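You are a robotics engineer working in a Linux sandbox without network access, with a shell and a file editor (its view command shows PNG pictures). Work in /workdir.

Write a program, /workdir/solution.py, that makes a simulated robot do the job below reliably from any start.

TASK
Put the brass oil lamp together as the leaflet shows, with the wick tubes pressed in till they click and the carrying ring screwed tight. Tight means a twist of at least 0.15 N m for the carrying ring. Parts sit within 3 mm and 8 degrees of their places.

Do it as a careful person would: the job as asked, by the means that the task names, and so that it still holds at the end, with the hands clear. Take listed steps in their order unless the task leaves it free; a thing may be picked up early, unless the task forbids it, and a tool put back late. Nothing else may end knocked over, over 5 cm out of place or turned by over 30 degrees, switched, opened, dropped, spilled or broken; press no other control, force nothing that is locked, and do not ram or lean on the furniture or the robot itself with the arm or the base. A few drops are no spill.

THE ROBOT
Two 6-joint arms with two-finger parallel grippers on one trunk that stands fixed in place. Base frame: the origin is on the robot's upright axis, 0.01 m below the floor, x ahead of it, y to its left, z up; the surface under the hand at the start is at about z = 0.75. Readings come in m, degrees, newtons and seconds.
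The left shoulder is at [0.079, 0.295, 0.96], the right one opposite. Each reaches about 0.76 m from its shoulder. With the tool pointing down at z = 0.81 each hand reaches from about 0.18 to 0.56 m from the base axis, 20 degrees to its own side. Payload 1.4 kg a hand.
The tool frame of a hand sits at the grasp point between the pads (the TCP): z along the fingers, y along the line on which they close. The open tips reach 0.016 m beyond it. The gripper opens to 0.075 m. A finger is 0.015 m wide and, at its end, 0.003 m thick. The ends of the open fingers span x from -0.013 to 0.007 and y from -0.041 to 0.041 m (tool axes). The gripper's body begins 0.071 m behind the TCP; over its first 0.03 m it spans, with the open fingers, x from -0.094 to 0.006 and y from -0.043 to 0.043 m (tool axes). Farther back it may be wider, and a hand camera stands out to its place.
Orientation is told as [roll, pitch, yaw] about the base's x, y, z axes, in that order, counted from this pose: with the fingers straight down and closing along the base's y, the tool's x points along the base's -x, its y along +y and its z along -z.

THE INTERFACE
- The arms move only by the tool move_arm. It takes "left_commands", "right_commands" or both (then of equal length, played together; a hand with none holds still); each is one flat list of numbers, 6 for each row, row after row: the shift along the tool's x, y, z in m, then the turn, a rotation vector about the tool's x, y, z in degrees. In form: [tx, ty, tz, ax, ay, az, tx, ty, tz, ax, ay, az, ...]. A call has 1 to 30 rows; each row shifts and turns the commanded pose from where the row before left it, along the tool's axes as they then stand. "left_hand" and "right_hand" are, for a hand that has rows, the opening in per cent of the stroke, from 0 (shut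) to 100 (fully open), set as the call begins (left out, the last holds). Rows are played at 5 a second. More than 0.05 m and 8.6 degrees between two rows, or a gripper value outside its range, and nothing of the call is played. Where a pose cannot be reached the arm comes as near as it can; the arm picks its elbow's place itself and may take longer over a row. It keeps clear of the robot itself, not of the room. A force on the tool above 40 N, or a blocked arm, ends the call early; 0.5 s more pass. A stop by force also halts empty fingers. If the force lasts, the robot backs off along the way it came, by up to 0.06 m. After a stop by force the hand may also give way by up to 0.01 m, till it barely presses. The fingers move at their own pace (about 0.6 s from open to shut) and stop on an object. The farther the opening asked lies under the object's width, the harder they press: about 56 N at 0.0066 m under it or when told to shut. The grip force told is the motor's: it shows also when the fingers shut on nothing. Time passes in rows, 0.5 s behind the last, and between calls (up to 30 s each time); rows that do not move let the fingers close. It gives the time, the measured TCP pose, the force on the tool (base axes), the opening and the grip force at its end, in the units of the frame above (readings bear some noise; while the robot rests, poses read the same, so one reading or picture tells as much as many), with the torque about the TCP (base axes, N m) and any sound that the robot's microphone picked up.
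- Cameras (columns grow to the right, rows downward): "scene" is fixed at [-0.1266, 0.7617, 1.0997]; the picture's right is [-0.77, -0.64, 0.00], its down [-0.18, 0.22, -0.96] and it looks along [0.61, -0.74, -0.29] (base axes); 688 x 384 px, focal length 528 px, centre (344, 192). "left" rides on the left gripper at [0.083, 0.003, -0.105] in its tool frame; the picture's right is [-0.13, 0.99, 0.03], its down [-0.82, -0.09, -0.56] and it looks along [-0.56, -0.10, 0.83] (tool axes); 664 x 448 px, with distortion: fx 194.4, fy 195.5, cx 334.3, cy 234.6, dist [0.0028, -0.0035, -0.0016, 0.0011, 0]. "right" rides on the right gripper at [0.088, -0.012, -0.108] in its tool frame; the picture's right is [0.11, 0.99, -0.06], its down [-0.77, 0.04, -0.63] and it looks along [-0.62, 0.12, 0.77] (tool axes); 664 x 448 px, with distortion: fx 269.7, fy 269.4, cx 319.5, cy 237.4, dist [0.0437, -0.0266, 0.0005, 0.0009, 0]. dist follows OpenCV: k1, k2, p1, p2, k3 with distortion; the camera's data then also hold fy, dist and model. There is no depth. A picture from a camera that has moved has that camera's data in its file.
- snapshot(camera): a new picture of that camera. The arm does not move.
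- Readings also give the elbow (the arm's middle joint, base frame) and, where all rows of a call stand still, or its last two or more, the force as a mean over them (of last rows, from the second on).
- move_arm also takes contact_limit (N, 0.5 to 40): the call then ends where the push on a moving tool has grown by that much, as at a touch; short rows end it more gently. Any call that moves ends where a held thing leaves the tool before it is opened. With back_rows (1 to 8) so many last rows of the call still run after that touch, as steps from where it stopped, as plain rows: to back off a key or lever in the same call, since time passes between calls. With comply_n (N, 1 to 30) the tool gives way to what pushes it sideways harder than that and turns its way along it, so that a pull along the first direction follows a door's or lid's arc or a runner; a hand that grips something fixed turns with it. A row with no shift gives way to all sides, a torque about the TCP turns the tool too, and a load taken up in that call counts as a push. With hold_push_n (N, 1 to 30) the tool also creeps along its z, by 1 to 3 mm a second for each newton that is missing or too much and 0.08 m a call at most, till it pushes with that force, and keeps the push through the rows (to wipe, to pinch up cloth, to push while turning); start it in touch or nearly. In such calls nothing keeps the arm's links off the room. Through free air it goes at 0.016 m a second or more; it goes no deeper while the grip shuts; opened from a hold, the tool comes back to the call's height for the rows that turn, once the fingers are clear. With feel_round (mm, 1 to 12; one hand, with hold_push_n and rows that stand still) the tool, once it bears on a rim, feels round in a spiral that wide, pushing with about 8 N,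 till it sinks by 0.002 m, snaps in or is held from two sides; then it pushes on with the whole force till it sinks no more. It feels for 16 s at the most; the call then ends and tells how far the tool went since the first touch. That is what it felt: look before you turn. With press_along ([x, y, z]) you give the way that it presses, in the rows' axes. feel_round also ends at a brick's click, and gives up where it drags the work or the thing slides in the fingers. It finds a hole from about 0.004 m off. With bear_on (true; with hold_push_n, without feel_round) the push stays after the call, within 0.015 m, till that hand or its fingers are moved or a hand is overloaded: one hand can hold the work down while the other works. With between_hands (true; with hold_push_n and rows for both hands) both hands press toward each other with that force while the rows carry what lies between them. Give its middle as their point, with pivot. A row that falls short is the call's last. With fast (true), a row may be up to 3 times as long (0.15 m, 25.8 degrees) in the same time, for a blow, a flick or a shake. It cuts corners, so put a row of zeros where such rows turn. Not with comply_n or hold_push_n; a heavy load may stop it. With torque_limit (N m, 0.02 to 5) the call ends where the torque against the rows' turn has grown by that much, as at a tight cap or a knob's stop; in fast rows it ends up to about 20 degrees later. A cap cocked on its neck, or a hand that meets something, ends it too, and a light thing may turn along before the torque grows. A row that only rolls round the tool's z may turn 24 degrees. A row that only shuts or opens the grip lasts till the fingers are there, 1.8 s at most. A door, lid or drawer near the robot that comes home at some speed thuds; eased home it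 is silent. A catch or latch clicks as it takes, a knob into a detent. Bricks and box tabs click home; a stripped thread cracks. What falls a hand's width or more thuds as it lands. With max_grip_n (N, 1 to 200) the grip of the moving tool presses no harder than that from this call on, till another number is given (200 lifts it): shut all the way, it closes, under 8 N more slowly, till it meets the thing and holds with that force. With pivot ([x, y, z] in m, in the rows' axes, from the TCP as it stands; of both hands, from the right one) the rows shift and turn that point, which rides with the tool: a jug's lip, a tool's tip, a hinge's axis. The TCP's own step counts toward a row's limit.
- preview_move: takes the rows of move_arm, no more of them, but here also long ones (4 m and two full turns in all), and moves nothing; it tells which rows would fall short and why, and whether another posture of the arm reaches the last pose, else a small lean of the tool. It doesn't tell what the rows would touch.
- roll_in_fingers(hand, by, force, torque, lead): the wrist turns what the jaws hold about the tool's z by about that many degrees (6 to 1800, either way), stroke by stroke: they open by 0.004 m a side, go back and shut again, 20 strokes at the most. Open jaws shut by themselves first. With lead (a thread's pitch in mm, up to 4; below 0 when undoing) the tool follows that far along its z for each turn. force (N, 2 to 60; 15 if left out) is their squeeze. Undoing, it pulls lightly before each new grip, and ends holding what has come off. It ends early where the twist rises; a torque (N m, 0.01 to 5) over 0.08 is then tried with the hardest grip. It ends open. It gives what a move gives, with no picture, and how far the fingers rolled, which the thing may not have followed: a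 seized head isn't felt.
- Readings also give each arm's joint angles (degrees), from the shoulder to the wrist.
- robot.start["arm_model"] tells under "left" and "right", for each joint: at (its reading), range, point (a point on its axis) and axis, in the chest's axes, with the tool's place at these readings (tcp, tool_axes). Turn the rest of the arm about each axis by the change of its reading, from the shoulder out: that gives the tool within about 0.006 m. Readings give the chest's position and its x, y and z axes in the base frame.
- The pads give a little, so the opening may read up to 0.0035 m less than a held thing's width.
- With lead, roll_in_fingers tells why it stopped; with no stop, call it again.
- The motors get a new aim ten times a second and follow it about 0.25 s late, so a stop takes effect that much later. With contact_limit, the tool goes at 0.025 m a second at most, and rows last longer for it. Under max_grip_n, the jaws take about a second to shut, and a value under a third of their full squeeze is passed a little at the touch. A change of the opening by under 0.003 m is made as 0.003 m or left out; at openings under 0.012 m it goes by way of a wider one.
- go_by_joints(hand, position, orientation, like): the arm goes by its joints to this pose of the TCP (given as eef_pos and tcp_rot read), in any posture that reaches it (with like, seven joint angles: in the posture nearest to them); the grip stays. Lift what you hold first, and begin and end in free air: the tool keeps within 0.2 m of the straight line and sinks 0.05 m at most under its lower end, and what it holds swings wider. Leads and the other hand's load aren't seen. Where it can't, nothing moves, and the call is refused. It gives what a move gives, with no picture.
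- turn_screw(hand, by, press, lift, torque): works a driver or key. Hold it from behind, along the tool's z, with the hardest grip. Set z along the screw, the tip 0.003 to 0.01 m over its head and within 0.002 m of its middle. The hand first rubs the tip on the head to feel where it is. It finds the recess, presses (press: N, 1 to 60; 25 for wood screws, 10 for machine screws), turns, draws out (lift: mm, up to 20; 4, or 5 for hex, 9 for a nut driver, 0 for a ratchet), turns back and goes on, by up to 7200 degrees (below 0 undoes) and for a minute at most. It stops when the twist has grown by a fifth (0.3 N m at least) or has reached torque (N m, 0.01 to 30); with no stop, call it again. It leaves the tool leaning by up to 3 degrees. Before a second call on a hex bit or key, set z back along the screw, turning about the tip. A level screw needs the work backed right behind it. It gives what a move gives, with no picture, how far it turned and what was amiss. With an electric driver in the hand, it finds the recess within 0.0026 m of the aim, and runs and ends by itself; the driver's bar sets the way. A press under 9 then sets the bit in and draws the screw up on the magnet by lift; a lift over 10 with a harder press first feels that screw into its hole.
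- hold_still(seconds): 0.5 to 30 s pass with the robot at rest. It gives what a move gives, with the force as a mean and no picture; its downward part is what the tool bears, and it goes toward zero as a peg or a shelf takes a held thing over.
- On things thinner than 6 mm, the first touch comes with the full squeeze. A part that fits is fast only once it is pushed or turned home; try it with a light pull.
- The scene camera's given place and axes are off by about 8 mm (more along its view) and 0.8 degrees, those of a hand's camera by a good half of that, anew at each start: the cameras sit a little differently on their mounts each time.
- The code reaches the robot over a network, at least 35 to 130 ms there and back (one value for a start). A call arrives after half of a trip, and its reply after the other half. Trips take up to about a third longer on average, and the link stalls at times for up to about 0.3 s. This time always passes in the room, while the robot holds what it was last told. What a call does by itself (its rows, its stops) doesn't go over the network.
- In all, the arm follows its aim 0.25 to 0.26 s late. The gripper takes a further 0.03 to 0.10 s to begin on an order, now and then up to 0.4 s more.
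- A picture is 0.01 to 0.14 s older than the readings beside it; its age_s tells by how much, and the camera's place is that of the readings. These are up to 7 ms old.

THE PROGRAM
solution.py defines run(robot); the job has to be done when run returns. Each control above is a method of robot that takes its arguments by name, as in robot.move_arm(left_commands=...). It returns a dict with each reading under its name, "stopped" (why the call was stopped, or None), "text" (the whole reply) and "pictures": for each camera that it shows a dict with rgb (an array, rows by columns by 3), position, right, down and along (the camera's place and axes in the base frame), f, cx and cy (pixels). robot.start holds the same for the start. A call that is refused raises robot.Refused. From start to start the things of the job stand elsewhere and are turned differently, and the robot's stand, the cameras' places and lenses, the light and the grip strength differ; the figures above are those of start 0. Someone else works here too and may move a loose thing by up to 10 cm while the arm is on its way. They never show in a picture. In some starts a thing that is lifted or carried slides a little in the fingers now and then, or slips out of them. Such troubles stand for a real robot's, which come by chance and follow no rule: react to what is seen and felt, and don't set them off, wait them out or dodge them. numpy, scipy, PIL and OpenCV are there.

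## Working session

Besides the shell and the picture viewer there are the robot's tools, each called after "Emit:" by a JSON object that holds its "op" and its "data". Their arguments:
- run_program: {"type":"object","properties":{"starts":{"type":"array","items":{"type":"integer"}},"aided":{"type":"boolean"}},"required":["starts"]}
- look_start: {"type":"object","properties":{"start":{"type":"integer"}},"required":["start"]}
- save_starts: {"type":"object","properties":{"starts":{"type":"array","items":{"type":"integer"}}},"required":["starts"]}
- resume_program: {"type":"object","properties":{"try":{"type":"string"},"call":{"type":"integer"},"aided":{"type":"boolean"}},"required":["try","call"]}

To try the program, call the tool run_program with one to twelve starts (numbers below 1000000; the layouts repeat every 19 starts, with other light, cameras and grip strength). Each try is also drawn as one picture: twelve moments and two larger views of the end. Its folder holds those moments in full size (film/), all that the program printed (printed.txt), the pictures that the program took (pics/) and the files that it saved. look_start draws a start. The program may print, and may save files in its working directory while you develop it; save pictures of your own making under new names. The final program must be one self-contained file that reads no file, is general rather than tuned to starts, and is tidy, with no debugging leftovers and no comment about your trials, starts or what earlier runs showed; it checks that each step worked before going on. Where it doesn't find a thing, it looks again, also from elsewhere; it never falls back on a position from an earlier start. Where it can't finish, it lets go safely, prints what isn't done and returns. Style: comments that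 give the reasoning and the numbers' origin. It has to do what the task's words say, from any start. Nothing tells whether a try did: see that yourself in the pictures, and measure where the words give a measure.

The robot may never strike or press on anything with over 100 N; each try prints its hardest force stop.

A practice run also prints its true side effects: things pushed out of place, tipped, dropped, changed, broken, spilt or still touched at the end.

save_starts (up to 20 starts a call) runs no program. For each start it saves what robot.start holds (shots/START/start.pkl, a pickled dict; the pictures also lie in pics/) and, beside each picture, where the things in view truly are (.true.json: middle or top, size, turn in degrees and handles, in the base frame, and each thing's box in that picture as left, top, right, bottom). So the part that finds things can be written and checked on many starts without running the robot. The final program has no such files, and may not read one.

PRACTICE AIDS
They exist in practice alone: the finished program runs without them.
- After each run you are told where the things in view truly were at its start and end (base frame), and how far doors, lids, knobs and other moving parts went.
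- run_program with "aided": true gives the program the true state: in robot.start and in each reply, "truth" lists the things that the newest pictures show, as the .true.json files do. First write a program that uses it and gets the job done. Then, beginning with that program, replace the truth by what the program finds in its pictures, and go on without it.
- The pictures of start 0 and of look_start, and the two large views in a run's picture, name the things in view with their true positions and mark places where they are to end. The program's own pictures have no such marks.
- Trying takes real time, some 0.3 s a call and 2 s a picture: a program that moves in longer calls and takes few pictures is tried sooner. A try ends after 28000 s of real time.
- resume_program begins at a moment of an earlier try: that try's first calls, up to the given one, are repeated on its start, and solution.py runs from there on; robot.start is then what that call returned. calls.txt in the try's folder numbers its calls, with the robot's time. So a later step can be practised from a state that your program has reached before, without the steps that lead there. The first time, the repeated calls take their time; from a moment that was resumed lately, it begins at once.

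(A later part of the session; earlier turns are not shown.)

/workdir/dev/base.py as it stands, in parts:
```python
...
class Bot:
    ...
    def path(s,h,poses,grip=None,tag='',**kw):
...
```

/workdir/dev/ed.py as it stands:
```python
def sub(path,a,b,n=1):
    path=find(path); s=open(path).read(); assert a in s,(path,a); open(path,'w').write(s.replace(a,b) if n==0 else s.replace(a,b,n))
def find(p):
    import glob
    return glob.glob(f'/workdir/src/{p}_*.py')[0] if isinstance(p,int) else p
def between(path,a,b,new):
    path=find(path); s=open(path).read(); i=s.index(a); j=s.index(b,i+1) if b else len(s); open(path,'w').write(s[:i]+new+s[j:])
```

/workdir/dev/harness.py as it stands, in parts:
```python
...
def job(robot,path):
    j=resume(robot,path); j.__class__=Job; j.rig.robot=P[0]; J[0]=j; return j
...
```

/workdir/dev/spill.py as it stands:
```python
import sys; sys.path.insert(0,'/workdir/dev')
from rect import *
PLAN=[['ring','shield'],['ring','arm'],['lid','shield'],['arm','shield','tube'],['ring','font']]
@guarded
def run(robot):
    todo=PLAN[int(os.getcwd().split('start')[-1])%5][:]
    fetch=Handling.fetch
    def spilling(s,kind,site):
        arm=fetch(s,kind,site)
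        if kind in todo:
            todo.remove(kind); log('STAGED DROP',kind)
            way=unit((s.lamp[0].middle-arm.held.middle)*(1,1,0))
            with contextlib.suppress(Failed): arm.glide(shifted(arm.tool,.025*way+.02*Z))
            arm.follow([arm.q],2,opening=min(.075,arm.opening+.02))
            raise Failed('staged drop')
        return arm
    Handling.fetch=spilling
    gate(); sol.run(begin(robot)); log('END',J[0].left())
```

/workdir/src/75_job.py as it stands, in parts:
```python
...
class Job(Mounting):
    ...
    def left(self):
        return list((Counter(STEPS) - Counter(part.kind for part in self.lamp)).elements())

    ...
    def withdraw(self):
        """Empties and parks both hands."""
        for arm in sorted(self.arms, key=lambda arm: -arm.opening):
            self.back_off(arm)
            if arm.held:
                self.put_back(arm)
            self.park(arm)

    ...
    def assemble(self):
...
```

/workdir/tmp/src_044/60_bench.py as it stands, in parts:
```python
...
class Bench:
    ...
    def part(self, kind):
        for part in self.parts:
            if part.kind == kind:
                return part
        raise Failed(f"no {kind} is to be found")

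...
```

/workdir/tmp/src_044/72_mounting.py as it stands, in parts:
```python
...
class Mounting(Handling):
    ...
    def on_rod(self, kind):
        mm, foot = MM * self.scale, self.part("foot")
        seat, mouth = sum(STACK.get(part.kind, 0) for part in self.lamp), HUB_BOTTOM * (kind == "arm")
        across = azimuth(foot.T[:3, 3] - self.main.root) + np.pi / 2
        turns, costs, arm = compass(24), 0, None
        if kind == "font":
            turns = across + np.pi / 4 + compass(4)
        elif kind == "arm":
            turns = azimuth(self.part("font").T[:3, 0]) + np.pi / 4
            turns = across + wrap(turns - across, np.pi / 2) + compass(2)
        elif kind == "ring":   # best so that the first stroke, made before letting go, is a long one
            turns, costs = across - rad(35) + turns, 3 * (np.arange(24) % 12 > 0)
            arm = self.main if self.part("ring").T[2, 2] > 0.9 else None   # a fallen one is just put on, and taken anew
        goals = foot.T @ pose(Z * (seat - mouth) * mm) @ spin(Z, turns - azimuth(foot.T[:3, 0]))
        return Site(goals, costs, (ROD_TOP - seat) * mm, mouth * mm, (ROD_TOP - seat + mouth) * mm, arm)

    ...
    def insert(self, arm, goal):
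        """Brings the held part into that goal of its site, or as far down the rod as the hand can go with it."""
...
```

Emit:
{"op": "run_program", "data": {"starts": [57,58,59,60,61,62,63,64,65,66]}}

```text
start 57: the program ran to its end; ended at 2231 s after 1305 calls; force stops 0; side effects: none; picture: runs/044_start57/film.png
truly, at the start (base frame, m): lamp foot middle [0.554, 0.048, 0.853], turned -158.0 degrees; brass baluster middle [0.279, 0.345, 0.772], turned 50.0 degrees; drip dish middle [0.586, 0.191, 0.76], turned -63.0 degrees; ribbed ball middle [0.494, -0.131, 0.761], turned 19.0 degrees; four-spout oil font middle [0.391, -0.046, 0.768], turned 2.0 degrees; font lid middle [0.416, 0.102, 0.761], turned 131.0 degrees; snuffer cap middle [0.382, 0.313, 0.779], turned 157.0 degrees; snuffer cap middle [0.458, 0.282, 0.763], turned 122.0 degrees; snuffer cap middle [0.468, 0.142, 0.763], turned -43.0 degrees; snuffer cap middle [0.264, 0.268, 0.763], turned -4.0 degrees; shade arm middle [0.587, -0.116, 0.771], turned -131.0 degrees; brass shield middle [0.442, -0.346, 0.793], turned -165.0 degrees; brass shield middle [0.5, -0.336, 0.793], turned -171.0 degrees; wick tube middle [0.459, 0.32, 0.758], turned 0.0 degrees; wick tube middle [0.537, 0.332, 0.758], turned 144.0 degrees; wick tube middle [0.446, 0.465, 0.758], turned 26.0 degrees
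truly, at the end (base frame, m): lamp foot middle [0.37, -0.137, 0.853], turned 170.0 degrees; brass baluster middle [0.371, -0.137, 0.8], turned 55.0 degrees; drip dish middle [0.37, -0.137, 0.833], turned -129.0 degrees; ribbed ball middle [0.371, -0.138, 0.854], turned 27.0 degrees; four-spout oil font middle [0.371, -0.138, 0.884], turned 28.0 degrees; font lid middle [0.371, -0.137, 0.913], turned 114.0 degrees; snuffer cap middle [0.311, -0.119, 0.92], turned 7.0 degrees; snuffer cap middle [0.39, -0.079, 0.92], turned 64.0 degrees; snuffer cap middle [0.429, -0.155, 0.92], turned -61.0 degrees; snuffer cap middle [0.353, -0.197, 0.92], turned -67.0 degrees; shade arm middle [0.371, -0.138, 0.921], turned -63.0 degrees; brass shield middle [0.327, -0.053, 0.937], turned 117.0 degrees; brass shield middle [0.414, -0.223, 0.937], turned -64.0 degrees; wick tube middle [0.43, -0.156, 0.904], turned 120.0 degrees; wick tube middle [0.312, -0.119, 0.904], turned 56.0 degrees; wick tube middle [0.353, -0.196, 0.904], turned 140.0 degrees
setback: staged drop
setback: staged drop
the lamp is put together

start 58: the program ran to its end; ended at 2945 s after 1723 calls; force stops 0; side effects: none; picture: runs/044_start58/film.png
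truly, at the start (base frame, m): lamp foot middle [0.4, 0.023, 0.843], turned 54.0 degrees; brass baluster middle [0.337, 0.144, 0.763], turned -51.0 degrees; drip dish middle [0.56, 0.258, 0.75], turned -101.0 degrees; ribbed ball middle [0.569, 0.109, 0.751], turned -104.0 degrees; four-spout oil font middle [0.315, -0.161, 0.759], turned -21.0 degrees; font lid middle [0.597, 0.036, 0.751], turned -23.0 degrees; snuffer cap middle [0.35, 0.397, 0.754], turned -176.0 degrees; snuffer cap middle [0.297, 0.05, 0.754], turned 127.0 degrees; snuffer cap middle [0.529, 0.313, 0.754], turned 77.0 degrees; snuffer cap middle [0.338, 0.23, 0.754], turned -54.0 degrees; shade arm middle [0.659, -0.142, 0.761], turned 47.0 degrees; brass shield middle [0.367, -0.3, 0.783], turned -167.0 degrees; brass shield middle [0.426, -0.294, 0.783], turned 103.0 degrees; wick tube middle [0.331, 0.347, 0.748], turned -117.0 degrees; wick tube middle [0.332, 0.293, 0.748], turned 97.0 degrees; wick tube middle [0.665, 0.087, 0.748], turned -109.0 degrees
truly, at the end (base frame, m): lamp foot middle [0.336, -0.141, 0.842], turned 23.0 degrees; brass baluster middle [0.335, -0.141, 0.79], turned -19.0 degrees; drip dish middle [0.336, -0.141, 0.823], turned 171.0 degrees; ribbed ball middle [0.336, -0.141, 0.843], turned -146.0 degrees; four-spout oil font middle [0.336, -0.141, 0.873], turned -60.0 degrees; font lid middle [0.336, -0.141, 0.903], turned -83.0 degrees; snuffer cap middle [0.276, -0.125, 0.91], turned 91.0 degrees; snuffer cap middle [0.394, -0.156, 0.91], turned 83.0 degrees; snuffer cap middle [0.352, -0.081, 0.91], turned 24.0 degrees; snuffer cap middle [0.32, -0.2, 0.91], turned -97.0 degrees; shade arm middle [0.335, -0.141, 0.91], turned 121.0 degrees; brass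 shield middle [0.384, -0.222, 0.927], turned 119.0 degrees; brass shield middle [0.287, -0.059, 0.927], turned -58.0 degrees; wick tube middle [0.32, -0.2, 0.893], turned 141.0 degrees; wick tube middle [0.276, -0.125, 0.893], turned 87.0 degrees; wick tube middle [0.395, -0.156, 0.893], turned 44.0 degrees
setback: no free way for the left arm
setback: the tube is no longer where it was
setback: staged drop
setback: the lid has jammed
setback: staged drop
setback: the right arm was stopped: stopped in row 3 (right hand): the held thing left the tool; the commanded pose is now the measured one
setback: staged drop
setback: the shield does not go in
setback: the shield cannot be put in as it is held
setback: the shield cannot be put in as it is held
the lamp is put together

start 59: the program ran to its end; ended at 2147 s after 1348 calls; force stops 0; side effects: none; picture: runs/044_start59/film.png
truly, at the start (base frame, m): lamp foot middle [0.612, 0.007, 0.829], turned -92.0 degrees; brass baluster middle [0.664, 0.429, 0.753], turned -7.0 degrees; drip dish middle [0.698, 0.244, 0.74], turned -26.0 degrees; ribbed ball middle [0.394, 0.339, 0.741], turned 165.0 degrees; four-spout oil font middle [0.483, -0.184, 0.749], turned 36.0 degrees; font lid middle [0.553, 0.103, 0.741], turned 72.0 degrees; snuffer cap middle [0.473, 0.085, 0.744], turned -15.0 degrees; snuffer cap middle [0.488, 0.043, 0.744], turned -164.0 degrees; snuffer cap middle [0.544, 0.194, 0.744], turned 123.0 degrees; snuffer cap middle [0.65, 0.346, 0.744], turned -86.0 degrees; shade arm middle [0.713, 0.031, 0.751], turned -84.0 degrees; brass shield middle [0.559, -0.351, 0.772], turned 175.0 degrees; brass shield middle [0.616, -0.356, 0.772], turned -100.0 degrees;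 wick tube middle [0.594, 0.216, 0.739], turned -99.0 degrees; wick tube middle [0.586, 0.272, 0.739], turned 179.0 degrees; wick tube middle [0.478, 0.16, 0.739], turned -99.0 degrees
truly, at the end (base frame, m): lamp foot middle [0.448, -0.238, 0.829], turned -104.0 degrees; brass baluster middle [0.448, -0.239, 0.779], turned -39.0 degrees; drip dish middle [0.448, -0.238, 0.81], turned -125.0 degrees; ribbed ball middle [0.448, -0.238, 0.83], turned 164.0 degrees; four-spout oil font middle [0.447, -0.238, 0.858], turned 10.0 degrees; font lid middle [0.448, -0.239, 0.886], turned 38.0 degrees; snuffer cap middle [0.48, -0.191, 0.893], turned -59.0 degrees; snuffer cap middle [0.495, -0.272, 0.893], turned -175.0 degrees; snuffer cap middle [0.413, -0.286, 0.893], turned -155.0 degrees; snuffer cap middle [0.4, -0.204, 0.893], turned -134.0 degrees; shade arm middle [0.448, -0.238, 0.893], turned -76.0 degrees; brass shield middle [0.559, -0.351, 0.772], turned 175.0 degrees; brass shield middle [0.616, -0.356, 0.772], turned -100.0 degrees; wick tube middle [0.4, -0.205, 0.877], turned 127.0 degrees; wick tube middle [0.414, -0.286, 0.877], turned 120.0 degrees; wick tube middle [0.481, -0.19, 0.877], turned 116.0 degrees
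setback: staged drop
setback: the tube does not go in
setback: the left arm was stopped: stopped in row 6 (left hand): the held thing left the tool; the commanded pose is now the measured one
setback: staged drop
setback: no ring is to be found
setback: no ring is to be found
setback: no ring is to be found
setback: no ring is to be found
setback: no ring is to be found
setback: no ring is to be found
given up, since no ring is to be found; not done: ring, shield, shield

start 60: the program ran to its end; ended at 1830 s after 1101 calls; force stops 0; side effects: none; picture: runs/044_start60/film.png
truly, at the start (base frame, m): lamp foot middle [0.538, -0.064, 0.846], turned -79.0 degrees; brass baluster middle [0.585, 0.253, 0.767], turned 116.0 degrees; drip dish middle [0.567, 0.097, 0.754], turned -102.0 degrees; ribbed ball middle [0.577, -0.185, 0.755], turned -34.0 degrees; four-spout oil font middle [0.402, -0.254, 0.763], turned -171.0 degrees; font lid middle [0.339, 0.205, 0.755], turned 155.0 degrees; snuffer cap middle [0.532, 0.127, 0.772], turned 1.0 degrees; snuffer cap middle [0.586, 0.095, 0.763], turned -36.0 degrees; snuffer cap middle [0.423, 0.09, 0.758], turned -10.0 degrees; snuffer cap middle [0.492, 0.151, 0.758], turned 145.0 degrees; shade arm middle [0.733, -0.365, 0.765], turned 50.0 degrees; brass shield middle [0.44, -0.395, 0.787], turned 9.0 degrees; brass shield middle [0.497, -0.379, 0.787], turned -164.0 degrees; wick tube middle [0.603, 0.185, 0.753], turned -176.0 degrees; wick tube middle [0.406, -0.028, 0.753], turned 1.0 degrees; wick tube middle [0.321, -0.089, 0.753], turned -58.0 degrees
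truly, at the end (base frame, m): lamp foot middle [0.384, -0.065, 0.846], turned -84.0 degrees; brass baluster middle [0.384, -0.065, 0.794], turned 109.0 degrees; drip dish middle [0.384, -0.065, 0.827], turned -132.0 degrees; ribbed ball middle [0.384, -0.065, 0.847], turned -35.0 degrees; four-spout oil font middle [0.384, -0.065, 0.877], turned -145.0 degrees; font lid middle [0.384, -0.065, 0.906], turned 123.0 degrees; snuffer cap middle [0.394, -0.005, 0.913], turned -62.0 degrees; snuffer cap middle [0.443, -0.075, 0.913], turned -104.0 degrees; snuffer cap middle [0.374, -0.126, 0.913], turned -35.0 degrees; snuffer cap middle [0.324, -0.054, 0.913], turned 134.0 degrees; shade arm middle [0.384, -0.065, 0.913], turned 125.0 degrees; brass shield middle [0.44, -0.395, 0.787], turned 9.0 degrees; brass shield middle [0.497, -0.379, 0.787], turned -164.0 degrees; wick tube middle [0.324, -0.055, 0.897], turned 77.0 degrees; wick tube middle [0.374, -0.125, 0.897], turned -111.0 degrees; wick tube middle [0.444, -0.075, 0.897], turned 168.0 degrees
setback: the ball is no longer where it was
setback: staged drop
setback: no ring is to be found
setback: no ring is to be found
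setback: no ring is to be found
setback: no ring is to be found
setback: no ring is to be found
setback: no ring is to be found
given up, since no ring is to be found; not done: ring, shield, shield

start 61: the program ran to its end; ended at 2203 s after 1375 calls; force stops 0; side effects: lamp wick2 on the floor; picture: runs/044_start61/film.png
truly, at the start (base frame, m): lamp foot middle [0.465, -0.083, 0.843], turned -93.0 degrees; brass baluster middle [0.488, -0.259, 0.766], turned 137.0 degrees; drip dish middle [0.547, 0.022, 0.754], turned -84.0 degrees; ribbed ball middle [0.679, -0.272, 0.755], turned -167.0 degrees; four-spout oil font middle [0.33, -0.323, 0.762], turned -86.0 degrees; font lid middle [0.297, -0.147, 0.755], turned 65.0 degrees; snuffer cap middle [0.661, 0.132, 0.758], turned 100.0 degrees; snuffer cap middle [0.618, -0.053, 0.758], turned 120.0 degrees; snuffer cap middle [0.534, 0.169, 0.758], turned -136.0 degrees; snuffer cap middle [0.571, 0.322, 0.758], turned 106.0 degrees; shade arm middle [0.644, -0.311, 0.765], turned -27.0 degrees; brass shield middle [0.325, -0.456, 0.785], turned 146.0 degrees; brass shield middle [0.372, -0.487, 0.785], turned 146.0 degrees; wick tube middle [0.575, 0.156, 0.752], turned 9.0 degrees; wick tube middle [0.653, 0.081, 0.752], turned 19.0 degrees; wick tube middle [0.574, 0.207, 0.752], turned -84.0 degrees
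truly, at the end (base frame, m): lamp foot middle [0.381, -0.087, 0.843], turned -87.0 degrees; brass baluster middle [0.381, -0.087, 0.793], turned 162.0 degrees; drip dish middle [0.382, -0.087, 0.824], turned -115.0 degrees; four-spout oil font middle [0.381, -0.086, 0.872], turned 34.0 degrees; font lid middle [0.477, -0.348, 0.755], turned -61.0 degrees; snuffer cap middle [0.661, 0.132, 0.758], turned 100.0 degrees; snuffer cap middle [0.618, -0.053, 0.758], turned 120.0 degrees; snuffer cap middle [0.534, 0.169, 0.758], turned -136.0 degrees; snuffer cap middle [0.571, 0.322, 0.758], turned 106.0 degrees; shade arm middle [0.644, -0.311, 0.765], turned -27.0 degrees; brass shield middle [0.325, -0.456, 0.785], turned 146.0 degrees; brass shield middle [0.372, -0.487, 0.785], turned 146.0 degrees; wick tube middle [0.37, -0.144, 0.891], turned 105.0 degrees; wick tube middle [0.392, -0.029, 0.891], turned 112.0 degrees; wick tube middle [0.439, -0.097, 0.891], turned 104.0 degrees; carrying ring middle [0.293, -0.435, 0.791], turned 170.0 degrees
setback: the tube is no longer where it was
setback: the right arm was stopped: stopped in row 15 (right hand): the held thing left the tool; the commanded pose is now the measured one
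setback: the tube is not put in
setback: no tube is to be found
setback: no tube is to be found
setback: no tube is to be found
setback: no tube is to be found
setback: no tube is to be found
setback: no tube is to be found
given up, since no tube is to be found; not done: tube, cap, cap, cap, cap, lid, arm, ring, shield, shield

start 62: the program ran to its end; ended at 2095 s after 1286 calls; force stops 0; side effects: none; picture: runs/044_start62/film.png
truly, at the start (base frame, m): lamp foot middle [0.406, -0.049, 0.842], turned -167.0 degrees; brass baluster middle [0.299, -0.223, 0.766], turned -139.0 degrees; drip dish middle [0.58, 0.012, 0.754], turned -154.0 degrees; ribbed ball middle [0.655, 0.163, 0.755], turned -43.0 degrees; four-spout oil font middle [0.395, -0.191, 0.762], turned -80.0 degrees; font lid middle [0.648, -0.135, 0.755], turned -18.0 degrees; snuffer cap middle [0.348, 0.186, 0.758], turned 173.0 degrees; snuffer cap middle [0.538, 0.417, 0.758], turned -170.0 degrees; snuffer cap middle [0.425, 0.425, 0.758], turned 47.0 degrees; snuffer cap middle [0.365, 0.252, 0.758], turned 105.0 degrees; shade arm middle [0.532, -0.082, 0.765], turned 95.0 degrees; brass shield middle [0.375, -0.307, 0.785], turned -178.0 degrees; brass shield middle [0.43, -0.304, 0.785], turned -178.0 degrees; wick tube middle [0.35, 0.379, 0.753], turned -158.0 degrees; wick tube middle [0.455, 0.05, 0.753], turned 14.0 degrees; wick tube middle [0.335, 0.313, 0.753], turned -136.0 degrees
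truly, at the end (base frame, m): lamp foot middle [0.376, -0.054, 0.842], turned -150.0 degrees; brass baluster middle [0.376, -0.054, 0.792], turned -113.0 degrees; drip dish middle [0.376, -0.054, 0.823], turned 174.0 degrees; ribbed ball middle [0.376, -0.054, 0.842], turned -68.0 degrees; four-spout oil font middle [0.376, -0.054, 0.87], turned -53.0 degrees; font lid middle [0.376, -0.054, 0.898], turned -3.0 degrees; snuffer cap middle [0.368, -0.111, 0.905], turned 151.0 degrees; snuffer cap middle [0.434, -0.062, 0.905], turned 120.0 degrees; snuffer cap middle [0.385, 0.003, 0.905], turned -4.0 degrees; snuffer cap middle [0.319, -0.046, 0.905], turned 102.0 degrees; shade arm middle [0.376, -0.055, 0.905], turned 127.0 degrees; brass shield middle [0.322, 0.017, 0.921], turned 127.0 degrees; brass shield middle [0.429, -0.126, 0.921], turned 125.0 degrees; wick tube middle [0.384, 0.003, 0.889], turned 58.0 degrees; wick tube middle [0.433, -0.062, 0.889], turned 124.0 degrees; wick tube middle [0.319, -0.047, 0.889], turned 90.0 degrees
setback: staged drop
setback: staged drop
the lamp is put together

start 63: the program ran to its end; ended at 2289 s after 1370 calls; force stops 0; side effects: none; picture: runs/044_start63/film.png
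truly, at the start (base frame, m): lamp foot middle [0.446, 0.036, 0.845], turned -105.0 degrees; brass baluster middle [0.323, -0.151, 0.77], turned -37.0 degrees; drip dish middle [0.532, 0.213, 0.757], turned -83.0 degrees; ribbed ball middle [0.299, 0.049, 0.758], turned -32.0 degrees; four-spout oil font middle [0.422, -0.186, 0.766], turned 84.0 degrees; font lid middle [0.618, 0.003, 0.758], turned -151.0 degrees; snuffer cap middle [0.293, 0.314, 0.761], turned 168.0 degrees; snuffer cap middle [0.537, 0.419, 0.761], turned -98.0 degrees; snuffer cap middle [0.639, 0.156, 0.761], turned 168.0 degrees; snuffer cap middle [0.678, 0.108, 0.761], turned 178.0 degrees; shade arm middle [0.622, -0.366, 0.768], turned 110.0 degrees; brass shield middle [0.434, -0.306, 0.788], turned -152.0 degrees; brass shield middle [0.487, -0.286, 0.788], turned -62.0 degrees; wick tube middle [0.305, 0.396, 0.756], turned -37.0 degrees; wick tube middle [0.517, 0.353, 0.756], turned -74.0 degrees; wick tube middle [0.318, -0.009, 0.756], turned -49.0 degrees
truly, at the end (base frame, m): lamp foot middle [0.397, -0.071, 0.845], turned -119.0 degrees; brass baluster middle [0.397, -0.071, 0.796], turned -21.0 degrees; drip dish middle [0.397, -0.071, 0.826], turned -128.0 degrees; ribbed ball middle [0.397, -0.071, 0.846], turned -97.0 degrees; four-spout oil font middle [0.397, -0.071, 0.874], turned 124.0 degrees; snuffer cap middle [0.409, -0.014, 0.909], turned -147.0 degrees; snuffer cap middle [0.454, -0.082, 0.909], turned -154.0 degrees; snuffer cap middle [0.387, -0.128, 0.909], turned 142.0 degrees; snuffer cap middle [0.34, -0.059, 0.909], turned 136.0 degrees; shade arm middle [0.397, -0.071, 0.909], turned 123.0 degrees; brass shield middle [0.446, -0.146, 0.925],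 turned -56.0 degrees; brass shield middle [0.348, 0.004, 0.925], turned -56.0 degrees; wick tube middle [0.408, -0.014, 0.893], turned 125.0 degrees; wick tube middle [0.34, -0.06, 0.893], turned 125.0 degrees; wick tube middle [0.386, -0.128, 0.893], turned 135.0 degrees; carrying ring middle [0.397, -0.071, 0.955], turned 83.0 degrees
setback: staged drop
setback: the right arm was stopped: stopped in row 6 (right hand): the held thing left the tool; the commanded pose is now the measured one
setback: staged drop
setback: staged drop
the lamp is put together

start 64: the program ran to its end; ended at 2180 s after 1256 calls; force stops 0; side effects: none; picture: runs/044_start64/film.png
truly, at the start (base frame, m): lamp foot middle [0.467, -0.085, 0.834], turned -116.0 degrees; brass baluster middle [0.3, -0.153, 0.755], turned 73.0 degrees; drip dish middle [0.628, 0.118, 0.742], turned -68.0 degrees; ribbed ball middle [0.422, 0.028, 0.743], turned -1.0 degrees; four-spout oil font middle [0.468, -0.262, 0.751], turned -109.0 degrees; font lid middle [0.362, -0.102, 0.743], turned 72.0 degrees; snuffer cap middle [0.52, 0.243, 0.746], turned 114.0 degrees; snuffer cap middle [0.321, 0.18, 0.746], turned -29.0 degrees; snuffer cap middle [0.368, 0.216, 0.746], turned 13.0 degrees; snuffer cap middle [0.289, -0.012, 0.746], turned 24.0 degrees; shade arm middle [0.451, -0.492, 0.753], turned -19.0 degrees; brass shield middle [0.336, -0.388, 0.775], turned -109.0 degrees; brass shield middle [0.393, -0.402, 0.775], turned -8.0 degrees; wick tube middle [0.572, 0.276, 0.741], turned 13.0 degrees; wick tube middle [0.332, 0.104, 0.741], turned 100.0 degrees; wick tube middle [0.369, 0.276, 0.741], turned 113.0 degrees
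truly, at the end (base frame, m): lamp foot middle [0.411, -0.1, 0.834], turned -115.0 degrees; brass baluster middle [0.411, -0.1, 0.782], turned 111.0 degrees; drip dish middle [0.411, -0.1, 0.814], turned -116.0 degrees; ribbed ball middle [0.412, -0.1, 0.834], turned -32.0 degrees; four-spout oil font middle [0.411, -0.1, 0.864], turned -57.0 degrees; font lid middle [0.412, -0.1, 0.893], turned -83.0 degrees; snuffer cap middle [0.424, -0.04, 0.9], turned 68.0 degrees; snuffer cap middle [0.47, -0.112, 0.9], turned -57.0 degrees; snuffer cap middle [0.352, -0.087, 0.9], turned -48.0 degrees; snuffer cap middle [0.398, -0.159, 0.9], turned -15.0 degrees; shade arm middle [0.411, -0.1, 0.9], turned 123.0 degrees; brass shield middle [0.336, -0.388, 0.775], turned -109.0 degrees; brass shield middle [0.393, -0.402, 0.775], turned -8.0 degrees; wick tube middle [0.352, -0.087, 0.883], turned 107.0 degrees; wick tube middle [0.424, -0.041, 0.883], turned 133.0 degrees; wick tube middle [0.47, -0.113, 0.883], turned 107.0 degrees
setback: the lid is no longer where it was
setback: staged drop
setback: the tube does not click
setback: the tube does not click
setback: the tube does not click
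setback: the right arm was stopped: stopped in row 6 (right hand): the held thing left the tool; the commanded pose is now the measured one
setback: no ring is to be found
setback: no ring is to be found
setback: no ring is to be found
setback: no ring is to be found
setback: no ring is to be found
setback: no ring is to be found
given up, since no ring is to be found; not done: ring, shield, shield

start 65: the program ran to its end; ended at 1657 s after 1046 calls; force stops 0; side effects: none; picture: runs/044_start65/film.png
truly, at the start (base frame, m): lamp foot middle [0.483, 0.058, 0.842], turned -72.0 degrees; brass baluster middle [0.352, 0.04, 0.763], turned -22.0 degrees; drip dish middle [0.541, 0.262, 0.751], turned -173.0 degrees; four-spout oil font middle [0.469, -0.112, 0.76], turned 12.0 degrees; font lid middle [0.606, 0.099, 0.752], turned 25.0 degrees; snuffer cap middle [0.47, 0.227, 0.755], turned -150.0 degrees; snuffer cap middle [0.347, 0.125, 0.755], turned -133.0 degrees; snuffer cap middle [0.346, 0.288, 0.755], turned 111.0 degrees; snuffer cap middle [0.52, 0.397, 0.755], turned -46.0 degrees; shade arm middle [0.671, -0.093, 0.762], turned 123.0 degrees; brass shield middle [0.425, -0.314, 0.783], turned -39.0 degrees; brass shield middle [0.475, -0.345, 0.783], turned 147.0 degrees; wick tube middle [0.603, 0.358, 0.749], turned 12.0 degrees; wick tube middle [0.39, 0.485, 0.749], turned 166.0 degrees; wick tube middle [0.567, 0.377, 0.749], turned -101.0 degrees; wick tube middle [0.435, 0.168, 0.749], turned 95.0 degrees
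truly, at the end (base frame, m): lamp foot middle [0.402, -0.069, 0.842], turned -61.0 degrees; brass baluster middle [0.402, -0.069, 0.791], turned 21.0 degrees; drip dish middle [0.402, -0.069, 0.823], turned 115.0 degrees; ribbed ball middle [0.402, -0.069, 0.843], turned 22.0 degrees; four-spout oil font middle [0.402, -0.069, 0.872], turned 31.0 degrees; font lid middle [0.402, -0.069, 0.901], turned -21.0 degrees; snuffer cap middle [0.387, -0.127, 0.908], turned 153.0 degrees; snuffer cap middle [0.46, -0.083, 0.908], turned -161.0 degrees; snuffer cap middle [0.343, -0.054, 0.908], turned -8.0 degrees; snuffer cap middle [0.416, -0.01, 0.908], turned -114.0 degrees; shade arm middle [0.402, -0.069, 0.909], turned 123.0 degrees; brass shield middle [0.425, -0.314, 0.783], turned -39.0 degrees; brass shield middle [0.474, -0.345, 0.783], turned 148.0 degrees; wick tube middle [0.343, -0.054, 0.892], turned 145.0 degrees; wick tube middle [0.387, -0.127, 0.892], turned 130.0 degrees; wick tube middle [0.416, -0.01, 0.892], turned 113.0 degrees
setback: staged drop
setback: no ring is to be found
setback: no ring is to be found
setback: no ring is to be found
setback: no ring is to be found
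setback: no ring is to be found
setback: no ring is to be found
given up, since no ring is to be found; not done: ring, shield, shield

start 66: the program ran to its end; ended at 2024 s after 1282 calls; force stops 0; side effects: none; picture: runs/044_start66/film.png
truly, at the start (base frame, m): lamp foot middle [0.535, -0.071, 0.848], turned 77.0 degrees; brass baluster middle [0.672, 0.187, 0.771], turned -128.0 degrees; drip dish middle [0.346, -0.041, 0.759], turned -147.0 degrees; ribbed ball middle [0.531, 0.056, 0.76], turned 103.0 degrees; four-spout oil font middle [0.356, -0.218, 0.768], turned -52.0 degrees; font lid middle [0.704, -0.19, 0.76], turned 152.0 degrees; snuffer cap middle [0.399, 0.04, 0.763], turned 82.0 degrees; snuffer cap middle [0.567, 0.283, 0.763], turned -47.0 degrees; snuffer cap middle [0.353, 0.31, 0.763], turned 77.0 degrees; snuffer cap middle [0.453, 0.102, 0.763], turned -21.0 degrees; shade arm middle [0.509, -0.347, 0.77], turned 107.0 degrees; brass shield middle [0.344, -0.393, 0.79], turned 179.0 degrees; brass shield middle [0.4, -0.397, 0.79], turned -11.0 degrees; wick tube middle [0.594, 0.207, 0.758], turned 51.0 degrees; wick tube middle [0.526, 0.296, 0.758], turned -72.0 degrees; wick tube middle [0.348, 0.194, 0.758], turned -95.0 degrees
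truly, at the end (base frame, m): lamp foot middle [0.383, -0.059, 0.848], turned 66.0 degrees; brass baluster middle [0.382, -0.059, 0.798], turned -158.0 degrees; drip dish middle [0.382, -0.059, 0.829], turned 173.0 degrees; ribbed ball middle [0.383, -0.059, 0.848], turned 87.0 degrees; four-spout oil font middle [0.383, -0.059, 0.877], turned -53.0 degrees; font lid middle [0.382, -0.059, 0.905], turned -158.0 degrees; snuffer cap middle [0.326, -0.051, 0.912], turned 137.0 degrees; snuffer cap middle [0.391, -0.001, 0.912], turned -62.0 degrees; snuffer cap middle [0.374, -0.117, 0.912], turned 104.0 degrees; snuffer cap middle [0.44, -0.067, 0.912], turned -28.0 degrees; shade arm middle [0.382, -0.059, 0.912], turned 127.0 degrees; brass shield middle [0.344, -0.393, 0.79], turned 179.0 degrees; brass shield middle [0.4, -0.397, 0.79], turned -11.0 degrees; wick tube middle [0.325, -0.051, 0.896], turned 119.0 degrees; wick tube middle [0.391, -0.001, 0.896], turned 104.0 degrees; wick tube middle [0.441, -0.067, 0.896], turned 107.0 degrees
setback: the lid does not go in
setback: staged drop
setback: there is no way to get hold of the arm
setback: staged drop
setback: no ring is to be found
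setback: no ring is to be found
setback: no ring is to be found
setback: no ring is to be found
setback: no ring is to be found
setback: no ring is to be found
given up, since no ring is to be found; not done: ring, shield, shield
```

```bash
cd /workdir
for s in 59 60 64 65 66; do echo == $s; grep -n "plan ring" runs/044_start$s/log.txt | cut -c1-150; grep -A14 -m1 "hunt \['ring" runs/044_start$s/log.txt | cut -c1-150; done; sed -n 1,118p src/55_search.py
```

```text
== 59
451:1227 1916s plan ring [ 0.503 -0.331  0.775] 0 None
452:1227 1916s plan ring [ 0.503 -0.331  0.775] 0 ('right', 2.84, (0, 0, 35), 0, array([ 0.45 , -0.425,  0.731]), 0)
457:1250 1954s plan ring [ 0.446 -0.425  0.754] 0 ('right', 0.06, (0, 0, 35), 20, array([ 0.446, -0.241,  0.912]), 0)
== 60
364:1001 1642s plan ring [ 0.4   -0.41   0.789] 0 ('right', 0.08, (0, 0, 35), 20, array([ 0.382, -0.063,  0.932]), 0)
== 64
435:1160 1979s plan ring [ 0.286 -0.359  0.777] 0 ('right', 8.45, (0, 0, 35), 18, array([ 0.408, -0.098,  0.92 ]), 0)
436:1160 1979s plan ring [ 0.286 -0.359  0.777] 0 ('right', 1.61, (0, 0, 35), 4, array([ 0.475, -0.325,  0.732]), 0)
437:1160 1979s plan ring [ 0.286 -0.359  0.777] 0 ('right', 1.61, (0, 0, 35), 4, array([ 0.475, -0.325,  0.732]), 0)
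== 65
354:948 1481s plan ring [ 0.391 -0.287  0.785] 0 ('right', 0.11, (0, 0, 35), 20, array([ 0.398, -0.067,  0.927]), 0)
== 66
456:1183 1840s plan ring [ 0.296 -0.367  0.793] 0 ('right', 0.95, (0, 0, 35), 16, array([ 0.38 , -0.058,  0.931]), 0)
# ----------------------------------------------------------------- finding

# Large parts are looked for first, since a small part's shape would fit into their brass too.
PARTS = ["foot", "dish", "font", "arm", "shield", "shield", "baluster", "lid", "ring", "ball"] + ["cap", "tube"] * 4
SMALL = ["ball", "cap", "tube"]                # these can be told apart from near by only
PERCHED = ("shield", "ring", "cap", "tube")   # these may be on a holder or in the dish
FOLD = {"font": 4, "arm": 2, "ring": 2, "shield": 2}   # the other parts are round
# The tilts from upright (degrees, about its x axis) at which a part can rest.
RESTS = {"foot": [0], "baluster": (0, 88, 102, 180), "ball": (0, 90), "tube": (90, 0), "cap": (0, 90),
         "lid": (0, 135, 180), "dish": (0, 172), "font": (0, 180), "arm": (0, 85), "ring": (0, 95), "shield": (0, 94)}


class Evidence:
    """For each small cell of a box, whether the views show brass there that no known thing
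    accounts for (up to 1), or show that there is none (down to -1)."""

    CELL = 0.0025

    def __init__(self, views, low, high, allowed):
        self.views, self.low = views, np.asarray(low)
        self.size = 4 * np.int32(np.ceil((high - self.low) / (4 * self.CELL)))
        self.brass = [np.dstack([v.colour[..., 3], np.uint8(~v.own_hand(2))]) for v in views]
        coarse = grid(*[np.arange(0, n, 4) for n in self.size])
        coarse = coarse[allowed(self.place(coarse + 1.5))]
        grown = [np.dstack([cv2.dilate(b[..., 0], np.ones((2 * int(0.007 * self.zoom(v)) + 1,) * 2)), b[..., 1]])
                 for v, b in zip(views, self.brass)]
        coarse = coarse[self.absence(self.place(coarse + 1.5), grown) < 0.3]
        batches = np.array_split(np.int32(coarse[:, None] + grid(*[range(4)] * 3)).reshape(-1, 3), 8)
        self.cells = np.vstack([cells[self.absence(self.place(cells), self.brass) < 0.6] for cells in batches])
        self.value = 1 - 2 * self.absence(self.place(self.cells), self.brass) / 0.6

    def place(self, cells):
        return self.low + (cells + 0.5) * self.CELL

    def zoom(self, view):
        nearest = np.clip(view.place, self.low, self.low + self.size * self.CELL)
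        return view.focal[0] / max(0.12, norm(view.place - nearest))

    def absence(self, points, images):
        """The share of the views that show no brass at each point; nearer ones count more."""
        self.pixels = [np.float32(view.project(points)) for view in self.views]
        weights, brass = np.zeros((2, len(self.views), len(points)), np.float32)
        for k, (view, image, pixels) in enumerate(zip(self.views, images, self.pixels)):
            brass[k], free = sample(image, pixels).T
            weights[k] = free * view.inside(pixels) / (0.02 + ((points - view.place) ** 2).sum(1))
        self.shares = weights / (weights.sum(0) + 1e-9) * brass / 255
        return np.where((weights > 0).sum(0) >= 2, 1 - self.shares.sum(0), 1)

    def explain(self, things):
        """Leaves out the brass that these things account for."""
        left = sum(share * (1 - sample(np.uint8(view.shadow([(t.shape, t.T) for t in things], 1)), pixels))
                   for view, pixels, share in zip(self.views, self.pixels, self.shares))
        self.fresh = np.minimum(self.value, 4 * left - 0.8)
        self.field = np.full(self.size, -1, np.float32)
        self.field[tuple(self.cells.T)] = self.fresh

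    def candidates(self, kind, scale, tilt, floor, perched):
        """Resting poses in which a part is filled by it and not surrounded by it: pairs of merit and thing."""
        shape, found = shape_of(kind, scale), []
        core, halo = Thing(kind, np.eye(4), scale).core, picked(shape.layer(6 * MM), 80)
        key = core[np.argmin(norm(core - core.mean(0), axis=1))]
        seeds = self.cells[self.fresh > -0.2]
        fold = FOLD.get(kind, np.inf) if tilt % 180 == 0 else 1
        for T in spin(Z, compass(int(2 * np.pi * shape.radius / 0.007 / fold) + 1) / fold) @ spin(X, rad(tilt)):
            inner, outer = (np.int32(np.round(apply(T, points - key) / self.CELL)) for points in (core, halo))
            lowest = self.place(seeds)[:, 2] + apply(T, shape.corners - key)[:, 2].min() - floor
            places = seeds[(lowest > -0.007) & (lowest < (0.03 if perched else 0.007))]
            for step, kept in ((16, 4000), (4, 1000)):
                places = places[np.argsort(-self.cover(self.field, places[:, None] + inner[::step]))[:kept]]
            merit = self.cover(self.field, places[:, None] + inner) - 0.5 * self.cover(self.field, places[:, None] + outer)
            for _ in range(4 if len(places) else 0):
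                best = places[np.argmax(merit)]
                found.append((merit.max(), Thing(kind, shifted(T, self.place(best) - apply(T, key)), scale)))
                merit[norm(places - best, axis=1) * self.CELL < shape.radius] = -9
        return found

    def tumbled(self, kind, scale, place):
        """Guesses for a part near a place that leans on something, by a random search that narrows down."""
        shape = shape_of(kind, scale)
        points = np.vstack([picked(Thing(kind, np.eye(4), scale).core, 80), picked(shape.layer(6 * MM), 40)]) - shape.middle
        T = pose(place + 0.25 * shape.radius * np.random.randn(800, 3), Rotation.random(800).as_matrix())
        for blur, kept in ((3, 300), (2, 100), (1, 40), (0.5, 40)):
            field, best = ndimage.gaussian_filter(self.field, blur), np.full(len(T), -9.0)
            for share in np.geomspace(1, 0.2, 16):
                trial = nudged(T, np.random.randn(len(T), 6) * np.repeat([1, 2 / shape.radius], 3) * share * blur * self.CELL)
                cells = np.int32((apply(trial, points) - self.low) / self.CELL)
                merit = self.cover(field, cells[:, :80]) - 0.5 * (blur <= 1) * self.cover(field, cells[:, 80:])
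                T[merit > best], best = trial[merit > best], np.maximum(best, merit)
            T = T[np.argsort(-best)[:kept]]
        return [Thing(kind, U @ pose(-shape.middle), scale) for U in T]

    def densest(self, allowed):
        """Where most of the brass that is left lies together; None if there is hardly any."""
        places = self.place(self.cells)
        mass = ndimage.uniform_filter(np.maximum(self.field + 0.6, 0), 5)[tuple(self.cells.T)] * allowed(places)
        log('   densest', round(float(mass.max(initial=0)), 2))
        return places[mass.argmax()] if mass.max(initial=0) > 0.2 else None

    def cover(self, field, cells):
        return field.ravel()[np.ravel_multi_index(np.moveaxis(cells, -1, 0), self.size, mode="clip")].mean(-1)


def best_views(views, point, count):
    """The views that show a point largest."""
    def zoom(view):
        free = all(np.isinf(solid.first_hit(apply(inv(T), view.place), apply(inv(T), [point])))
                   for solid, T in view.hands)
        return free * view.inside(view.project(point), 8) * view.focal[0] / norm(view.place - point)
    return sorted(views, key=zoom)[-count:]


def likeness(outlines):
    """How well outlines lie on edges of brass: about 0.7 if they are right, 0.1 by chance.
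    Inner edges add to it as far as they are met better than by chance (0.3)."""
    support = np.concatenate([outline.support for outline in outlines])
    detail = np.concatenate([outline.detail for outline in outlines])
    return support.sum() / (len(support) + 5) + 0.3 * (detail - 0.3).sum() / (len(detail) + 15)
```

```bash
cd /workdir; sed -n 364,392p runs/044_start60/log.txt | cut -c1-170; echo; sed -n 436,450p runs/044_start64/log.txt | cut -c1-170
```

```text
1001 1642s plan ring [ 0.4   -0.41   0.789] 0 ('right', 0.08, (0, 0, 35), 20, array([ 0.382, -0.063,  0.932]), 0)
1005 1647s refit ring [0.1 0.2 0.2] [0.5  0.62 0.45]
1008 1651s   arrived [ 0.4 -0.9  0.1] [  1.2   1.6 -39.4]
1010 1654s   closed 0.0057 [  0.4  -1.7   2.3   2.6 -10.8  -6.4]
1011 1656s STAGED DROP ring
1013 1658s SETBACK staged drop 
1013 1658s checkpoint setback2 rss 516 119 cpu 192 09:08
1029 1684s    yaw font 0.0 80.4
1029 1684s    yaw arm 0.0 124.8
1029 1684s    seated cap 0.54 0.61 [-0.3 -0.  -0.1 -0. ]
1029 1684s    seated cap 0.55 0.62 [ 0.5 -0.5 -0.2  0.1]
1029 1684s    seated cap 0.46 0.66 [-0.2 -0.5  0.1  0.1]
1029 1684s    seated cap 0.47 0.77 [0.3 0.3 0.  0. ]
1029 1684s SETBACK no ring is to be found 
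1029 1684s checkpoint setback3 rss 516 129 cpu 195 09:09
1043 1712s    yaw font 0.0 80.4
1043 1712s    yaw arm 0.0 124.9
1043 1712s    seated cap 0.57 0.6 [-0.6 -0.2 -0.3 -0. ]
1043 1712s    seated cap 0.58 0.67 [ 0.3 -0.5 -0.3  0. ]
1043 1712s    seated cap 0.46 0.69 [-0.3 -0.5  0.2  0. ]
1043 1712s    seated cap 0.47 0.84 [ 0.2  0.1 -0.1  0.1]
1043 1712s SETBACK no ring is to be found 
1043 1712s checkpoint setback4 rss 516 129 cpu 198 09:09
1057 1739s    yaw font 0.0 80.4
1057 1739s    yaw arm 0.0 124.8
1057 1739s    seated cap 0.57 0.53 [-0.4  0.1 -0.2 -0. ]
1057 1739s    seated cap 0.56 0.62 [ 0.3 -0.3 -0.1  0.1]
1057 1739s    seated cap 0.44 0.73 [-0.2 -0.5  0.3  0. ]
1057 1739s    seated cap 0.48 0.83 [0.3 0.3 0.  0.1]

1160 1979s plan ring [ 0.286 -0.359  0.777] 0 ('right', 1.61, (0, 0, 35), 4, array([ 0.475, -0.325,  0.732]), 0)
1160 1979s plan ring [ 0.286 -0.359  0.777] 0 ('right', 1.61, (0, 0, 35), 4, array([ 0.475, -0.325,  0.732]), 0)
1164 1987s refit ring [ 0.3  0.3 -0.1] [0.62 0.5  0.5 ]
1165 1989s   arrived [0.6 1.1 1. ] [  1.3   0.9 -39.5]
1167 1992s   closed 0.0056 [ 1.2  1.   1.4 -6.6 -1.8  9.4]
1168 1994s     move_arm {'stopped': 'stopped in row 6 (right hand): the held thing left the tool; the commanded pose is now the measured one', 'stopped in row 6 (right ha
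1168 1994s SETBACK the right arm was stopped: stopped in row 6 (right hand): the held thing left the tool; the commanded pose is now the measured one 
1168 1994s checkpoint setback6 rss 457 128 cpu 236 09:15
1184 2021s    yaw font 0.0 77.8
1184 2021s    yaw arm 0.0 -57.3
1184 2021s    seated cap 0.54 0.67 [-0.5  0.3 -0.3  0. ]
1184 2021s    seated cap 0.42 0.87 [ 0.1  0.2  0.6 -0. ]
1184 2021s    seated cap 0.4 0.84 [-0.3 -0.5  0.1  0.1]
1184 2021s    seated cap 0.4 0.92 [-0.2 -0.   0.3  0.1]
1184 2021s SETBACK no ring is to be found 
```

```bash
cd /workdir/dev; PYTHONPATH=. python - <<'E'
from ed import *
sub(72,'''            arm = self.main if self.part("ring").T[2, 2] > 0.9 else None   # a fallen one is just put on, and taken anew
''','''            fallen = any(part.kind == "ring" and part.T[2, 2] < 0.9 for part in self.parts)
            arm = None if fallen else self.main   # a fallen one is just put on, and then taken anew
''')
E
cd ..; grep -n -B22 -A6 -m1 "left the tool" runs/044_start61/log.txt | cut -c1-190; cat > solution.py <<'E'
import sys; sys.path.insert(0,'/workdir/dev')
from rect import *
@guarded
def run(robot):
    j=job(robot,'044_start60/ck_setback2.pkl')
    adv=Job.advance
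    Job.advance=lambda s: (len(s.lamp)<16 or s.unfastened) and adv(s)
    j.withdraw()
    j.assemble()
    print(j.left())
E
```

```text
250-647 1051s entered [ -0.1   2.   -7.4  21.4   1.9 -16.9] [-0.4  0.5  1.7]
251-649 1051s measure [ -0.2  -0.9  -0.3 -20.6 -36.    0.9] lamp [ -0.2   0.5  -0.3 -11.8] [0.37 0.23] [0.57 0.6 ]
252-650 1052s lowered 0.0 [ -3.2   0.1   1.7  -3.5  -5.5 -10. ] [-0.1  0.1 -1.9] 0.0144
253-654 1055s    seated tube 0.38 0.69 [-1.9 -0.2  1.7  0.1]
254-654 1055s press right 0.0007165670117177758 10.0 [27. 19. 97. 54. 89. -4.]
255-661 1072s   arrived [ 0.8  0.5 -0.5] [ -4.7   0.2 -24.1]
256-663 1074s   opening 0.0072
257-664 1076s   bearing [-0.7  0.8  0.6  3.2 -5.3 -0.5] [0.8 0.2 3.5]
258-665 1079s     move_arm {'heard': 'snap'}
259-665 1079s   pushed 14 [-1.3  1.1 -0.3  4.5 -4.   0.8] [ 0.3 -0.2  2.3] 0.0072
260-667 1082s checkpoint 08 rss 475 119 cpu 117 09:04
261-676 1100s refit tube [-0.1  0.2  0.2] [0.29 0.37]
262-676 1100s plan tube [0.65  0.08  0.749] 90 None
263-676 1100s plan tube [0.65  0.08  0.749] 90 ('left', 6.44, (0, 0, 15.5), 138, array([ 0.385, -0.221,  0.749]), 90)
264-679 1109s refit tube [ 0.1 -0.1 -0.3] [0.29 0.36 0.3 ]
265-683 1114s   arrived [-0.5 -0.6  0.5] [ -1.6   1.8 -40.8]
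266-685 1116s   closed 0.0148 [-0.5 -0.5  0.3 17.7 -4.1  4.4]
267-701 1149s refit tube [-1.5  4.5 -0.6] [0.42 0.44]
268-701 1149s plan tube [ 0.4   -0.219  0.748] 89 ('right', 1.04, (0, 0, 15.5), 73, array([ 0.318, -0.081,  0.871]), 0)
269-704 1155s refit tube [ 0.1  0.1 -0.3] [0.42 0.45 0.41]
270-707 1160s   arrived [ 0.1 -0.5  1. ] [  1.1   0.8 -39.9]
271-709 1162s   closed 0.0144 [ 0.1 -0.8  1.1  7.5 -0.4 -3.7]
272:712 1168s     move_arm {'stopped': 'stopped in row 15 (right hand): the held thing left the tool; the commanded pose is now the measured one', 'heard': 'thud, thud, thud', 'stopped in ro
273-712 1168s RETRY the right arm was stopped: stopped in row 15 (right hand): the held thing left the tool; the commanded pose is now the measured one
274-713 1169s     go_by_joints {'heard': 'thud'}
275-714 1170s SETBACK the tube is not put in 
276-714 1170s checkpoint setback2 rss 475 124 cpu 123 09:05
277-728 1191s    yaw font -5.0 169.5
278-728 1191s    seated tube 0.11 0.12 [-0.2  0.7 -0.9  0.1]
```

Emit:
{"op": "resume_program", "data": {"try": "044_start60", "call": 1013}}

```text
start 60: the program ran to its end; ended at 1992 s after 164 calls; force stops 0; side effects: the hand isn't clear of lamp finial; picture: runs/045_start60/film.png
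truly, at the start (base frame, m): lamp foot middle [0.538, -0.064, 0.846], turned -79.0 degrees; brass baluster middle [0.585, 0.253, 0.767], turned 116.0 degrees; drip dish middle [0.567, 0.097, 0.754], turned -102.0 degrees; ribbed ball middle [0.577, -0.185, 0.755], turned -34.0 degrees; four-spout oil font middle [0.402, -0.254, 0.763], turned -171.0 degrees; font lid middle [0.339, 0.205, 0.755], turned 155.0 degrees; snuffer cap middle [0.532, 0.127, 0.772], turned 1.0 degrees; snuffer cap middle [0.586, 0.095, 0.763], turned -36.0 degrees; snuffer cap middle [0.423, 0.09, 0.758], turned -10.0 degrees; snuffer cap middle [0.492, 0.151, 0.758], turned 145.0 degrees; shade arm middle [0.733, -0.365, 0.765], turned 50.0 degrees; brass shield middle [0.44, -0.395, 0.787], turned 9.0 degrees; brass shield middle [0.497, -0.379, 0.787], turned -164.0 degrees; wick tube middle [0.603, 0.185, 0.753], turned -176.0 degrees; wick tube middle [0.406, -0.028, 0.753], turned 1.0 degrees; wick tube middle [0.321, -0.089, 0.753], turned -58.0 degrees
truly, at the end (base frame, m): lamp foot middle [0.384, -0.065, 0.846], turned -84.0 degrees; brass baluster middle [0.384, -0.065, 0.794], turned 109.0 degrees; drip dish middle [0.384, -0.065, 0.827], turned -132.0 degrees; ribbed ball middle [0.384, -0.065, 0.847], turned -35.0 degrees; four-spout oil font middle [0.384, -0.065, 0.876], turned -145.0 degrees; font lid middle [0.384, -0.065, 0.906], turned 123.0 degrees; snuffer cap middle [0.394, -0.005, 0.913], turned -63.0 degrees; snuffer cap middle [0.443, -0.075, 0.913], turned -104.0 degrees; snuffer cap middle [0.373, -0.126, 0.913], turned -35.0 degrees; snuffer cap middle [0.324, -0.054, 0.913], turned 134.0 degrees; shade arm middle [0.383, -0.065, 0.913], turned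 125.0 degrees; brass shield middle [0.44, -0.395, 0.787], turned 9.0 degrees; brass shield middle [0.497, -0.379, 0.787], turned -164.0 degrees; wick tube middle [0.324, -0.055, 0.896], turned 77.0 degrees; wick tube middle [0.374, -0.125, 0.896], turned -111.0 degrees; wick tube middle [0.444, -0.075, 0.896], turned 168.0 degrees
['shield', 'shield']
```

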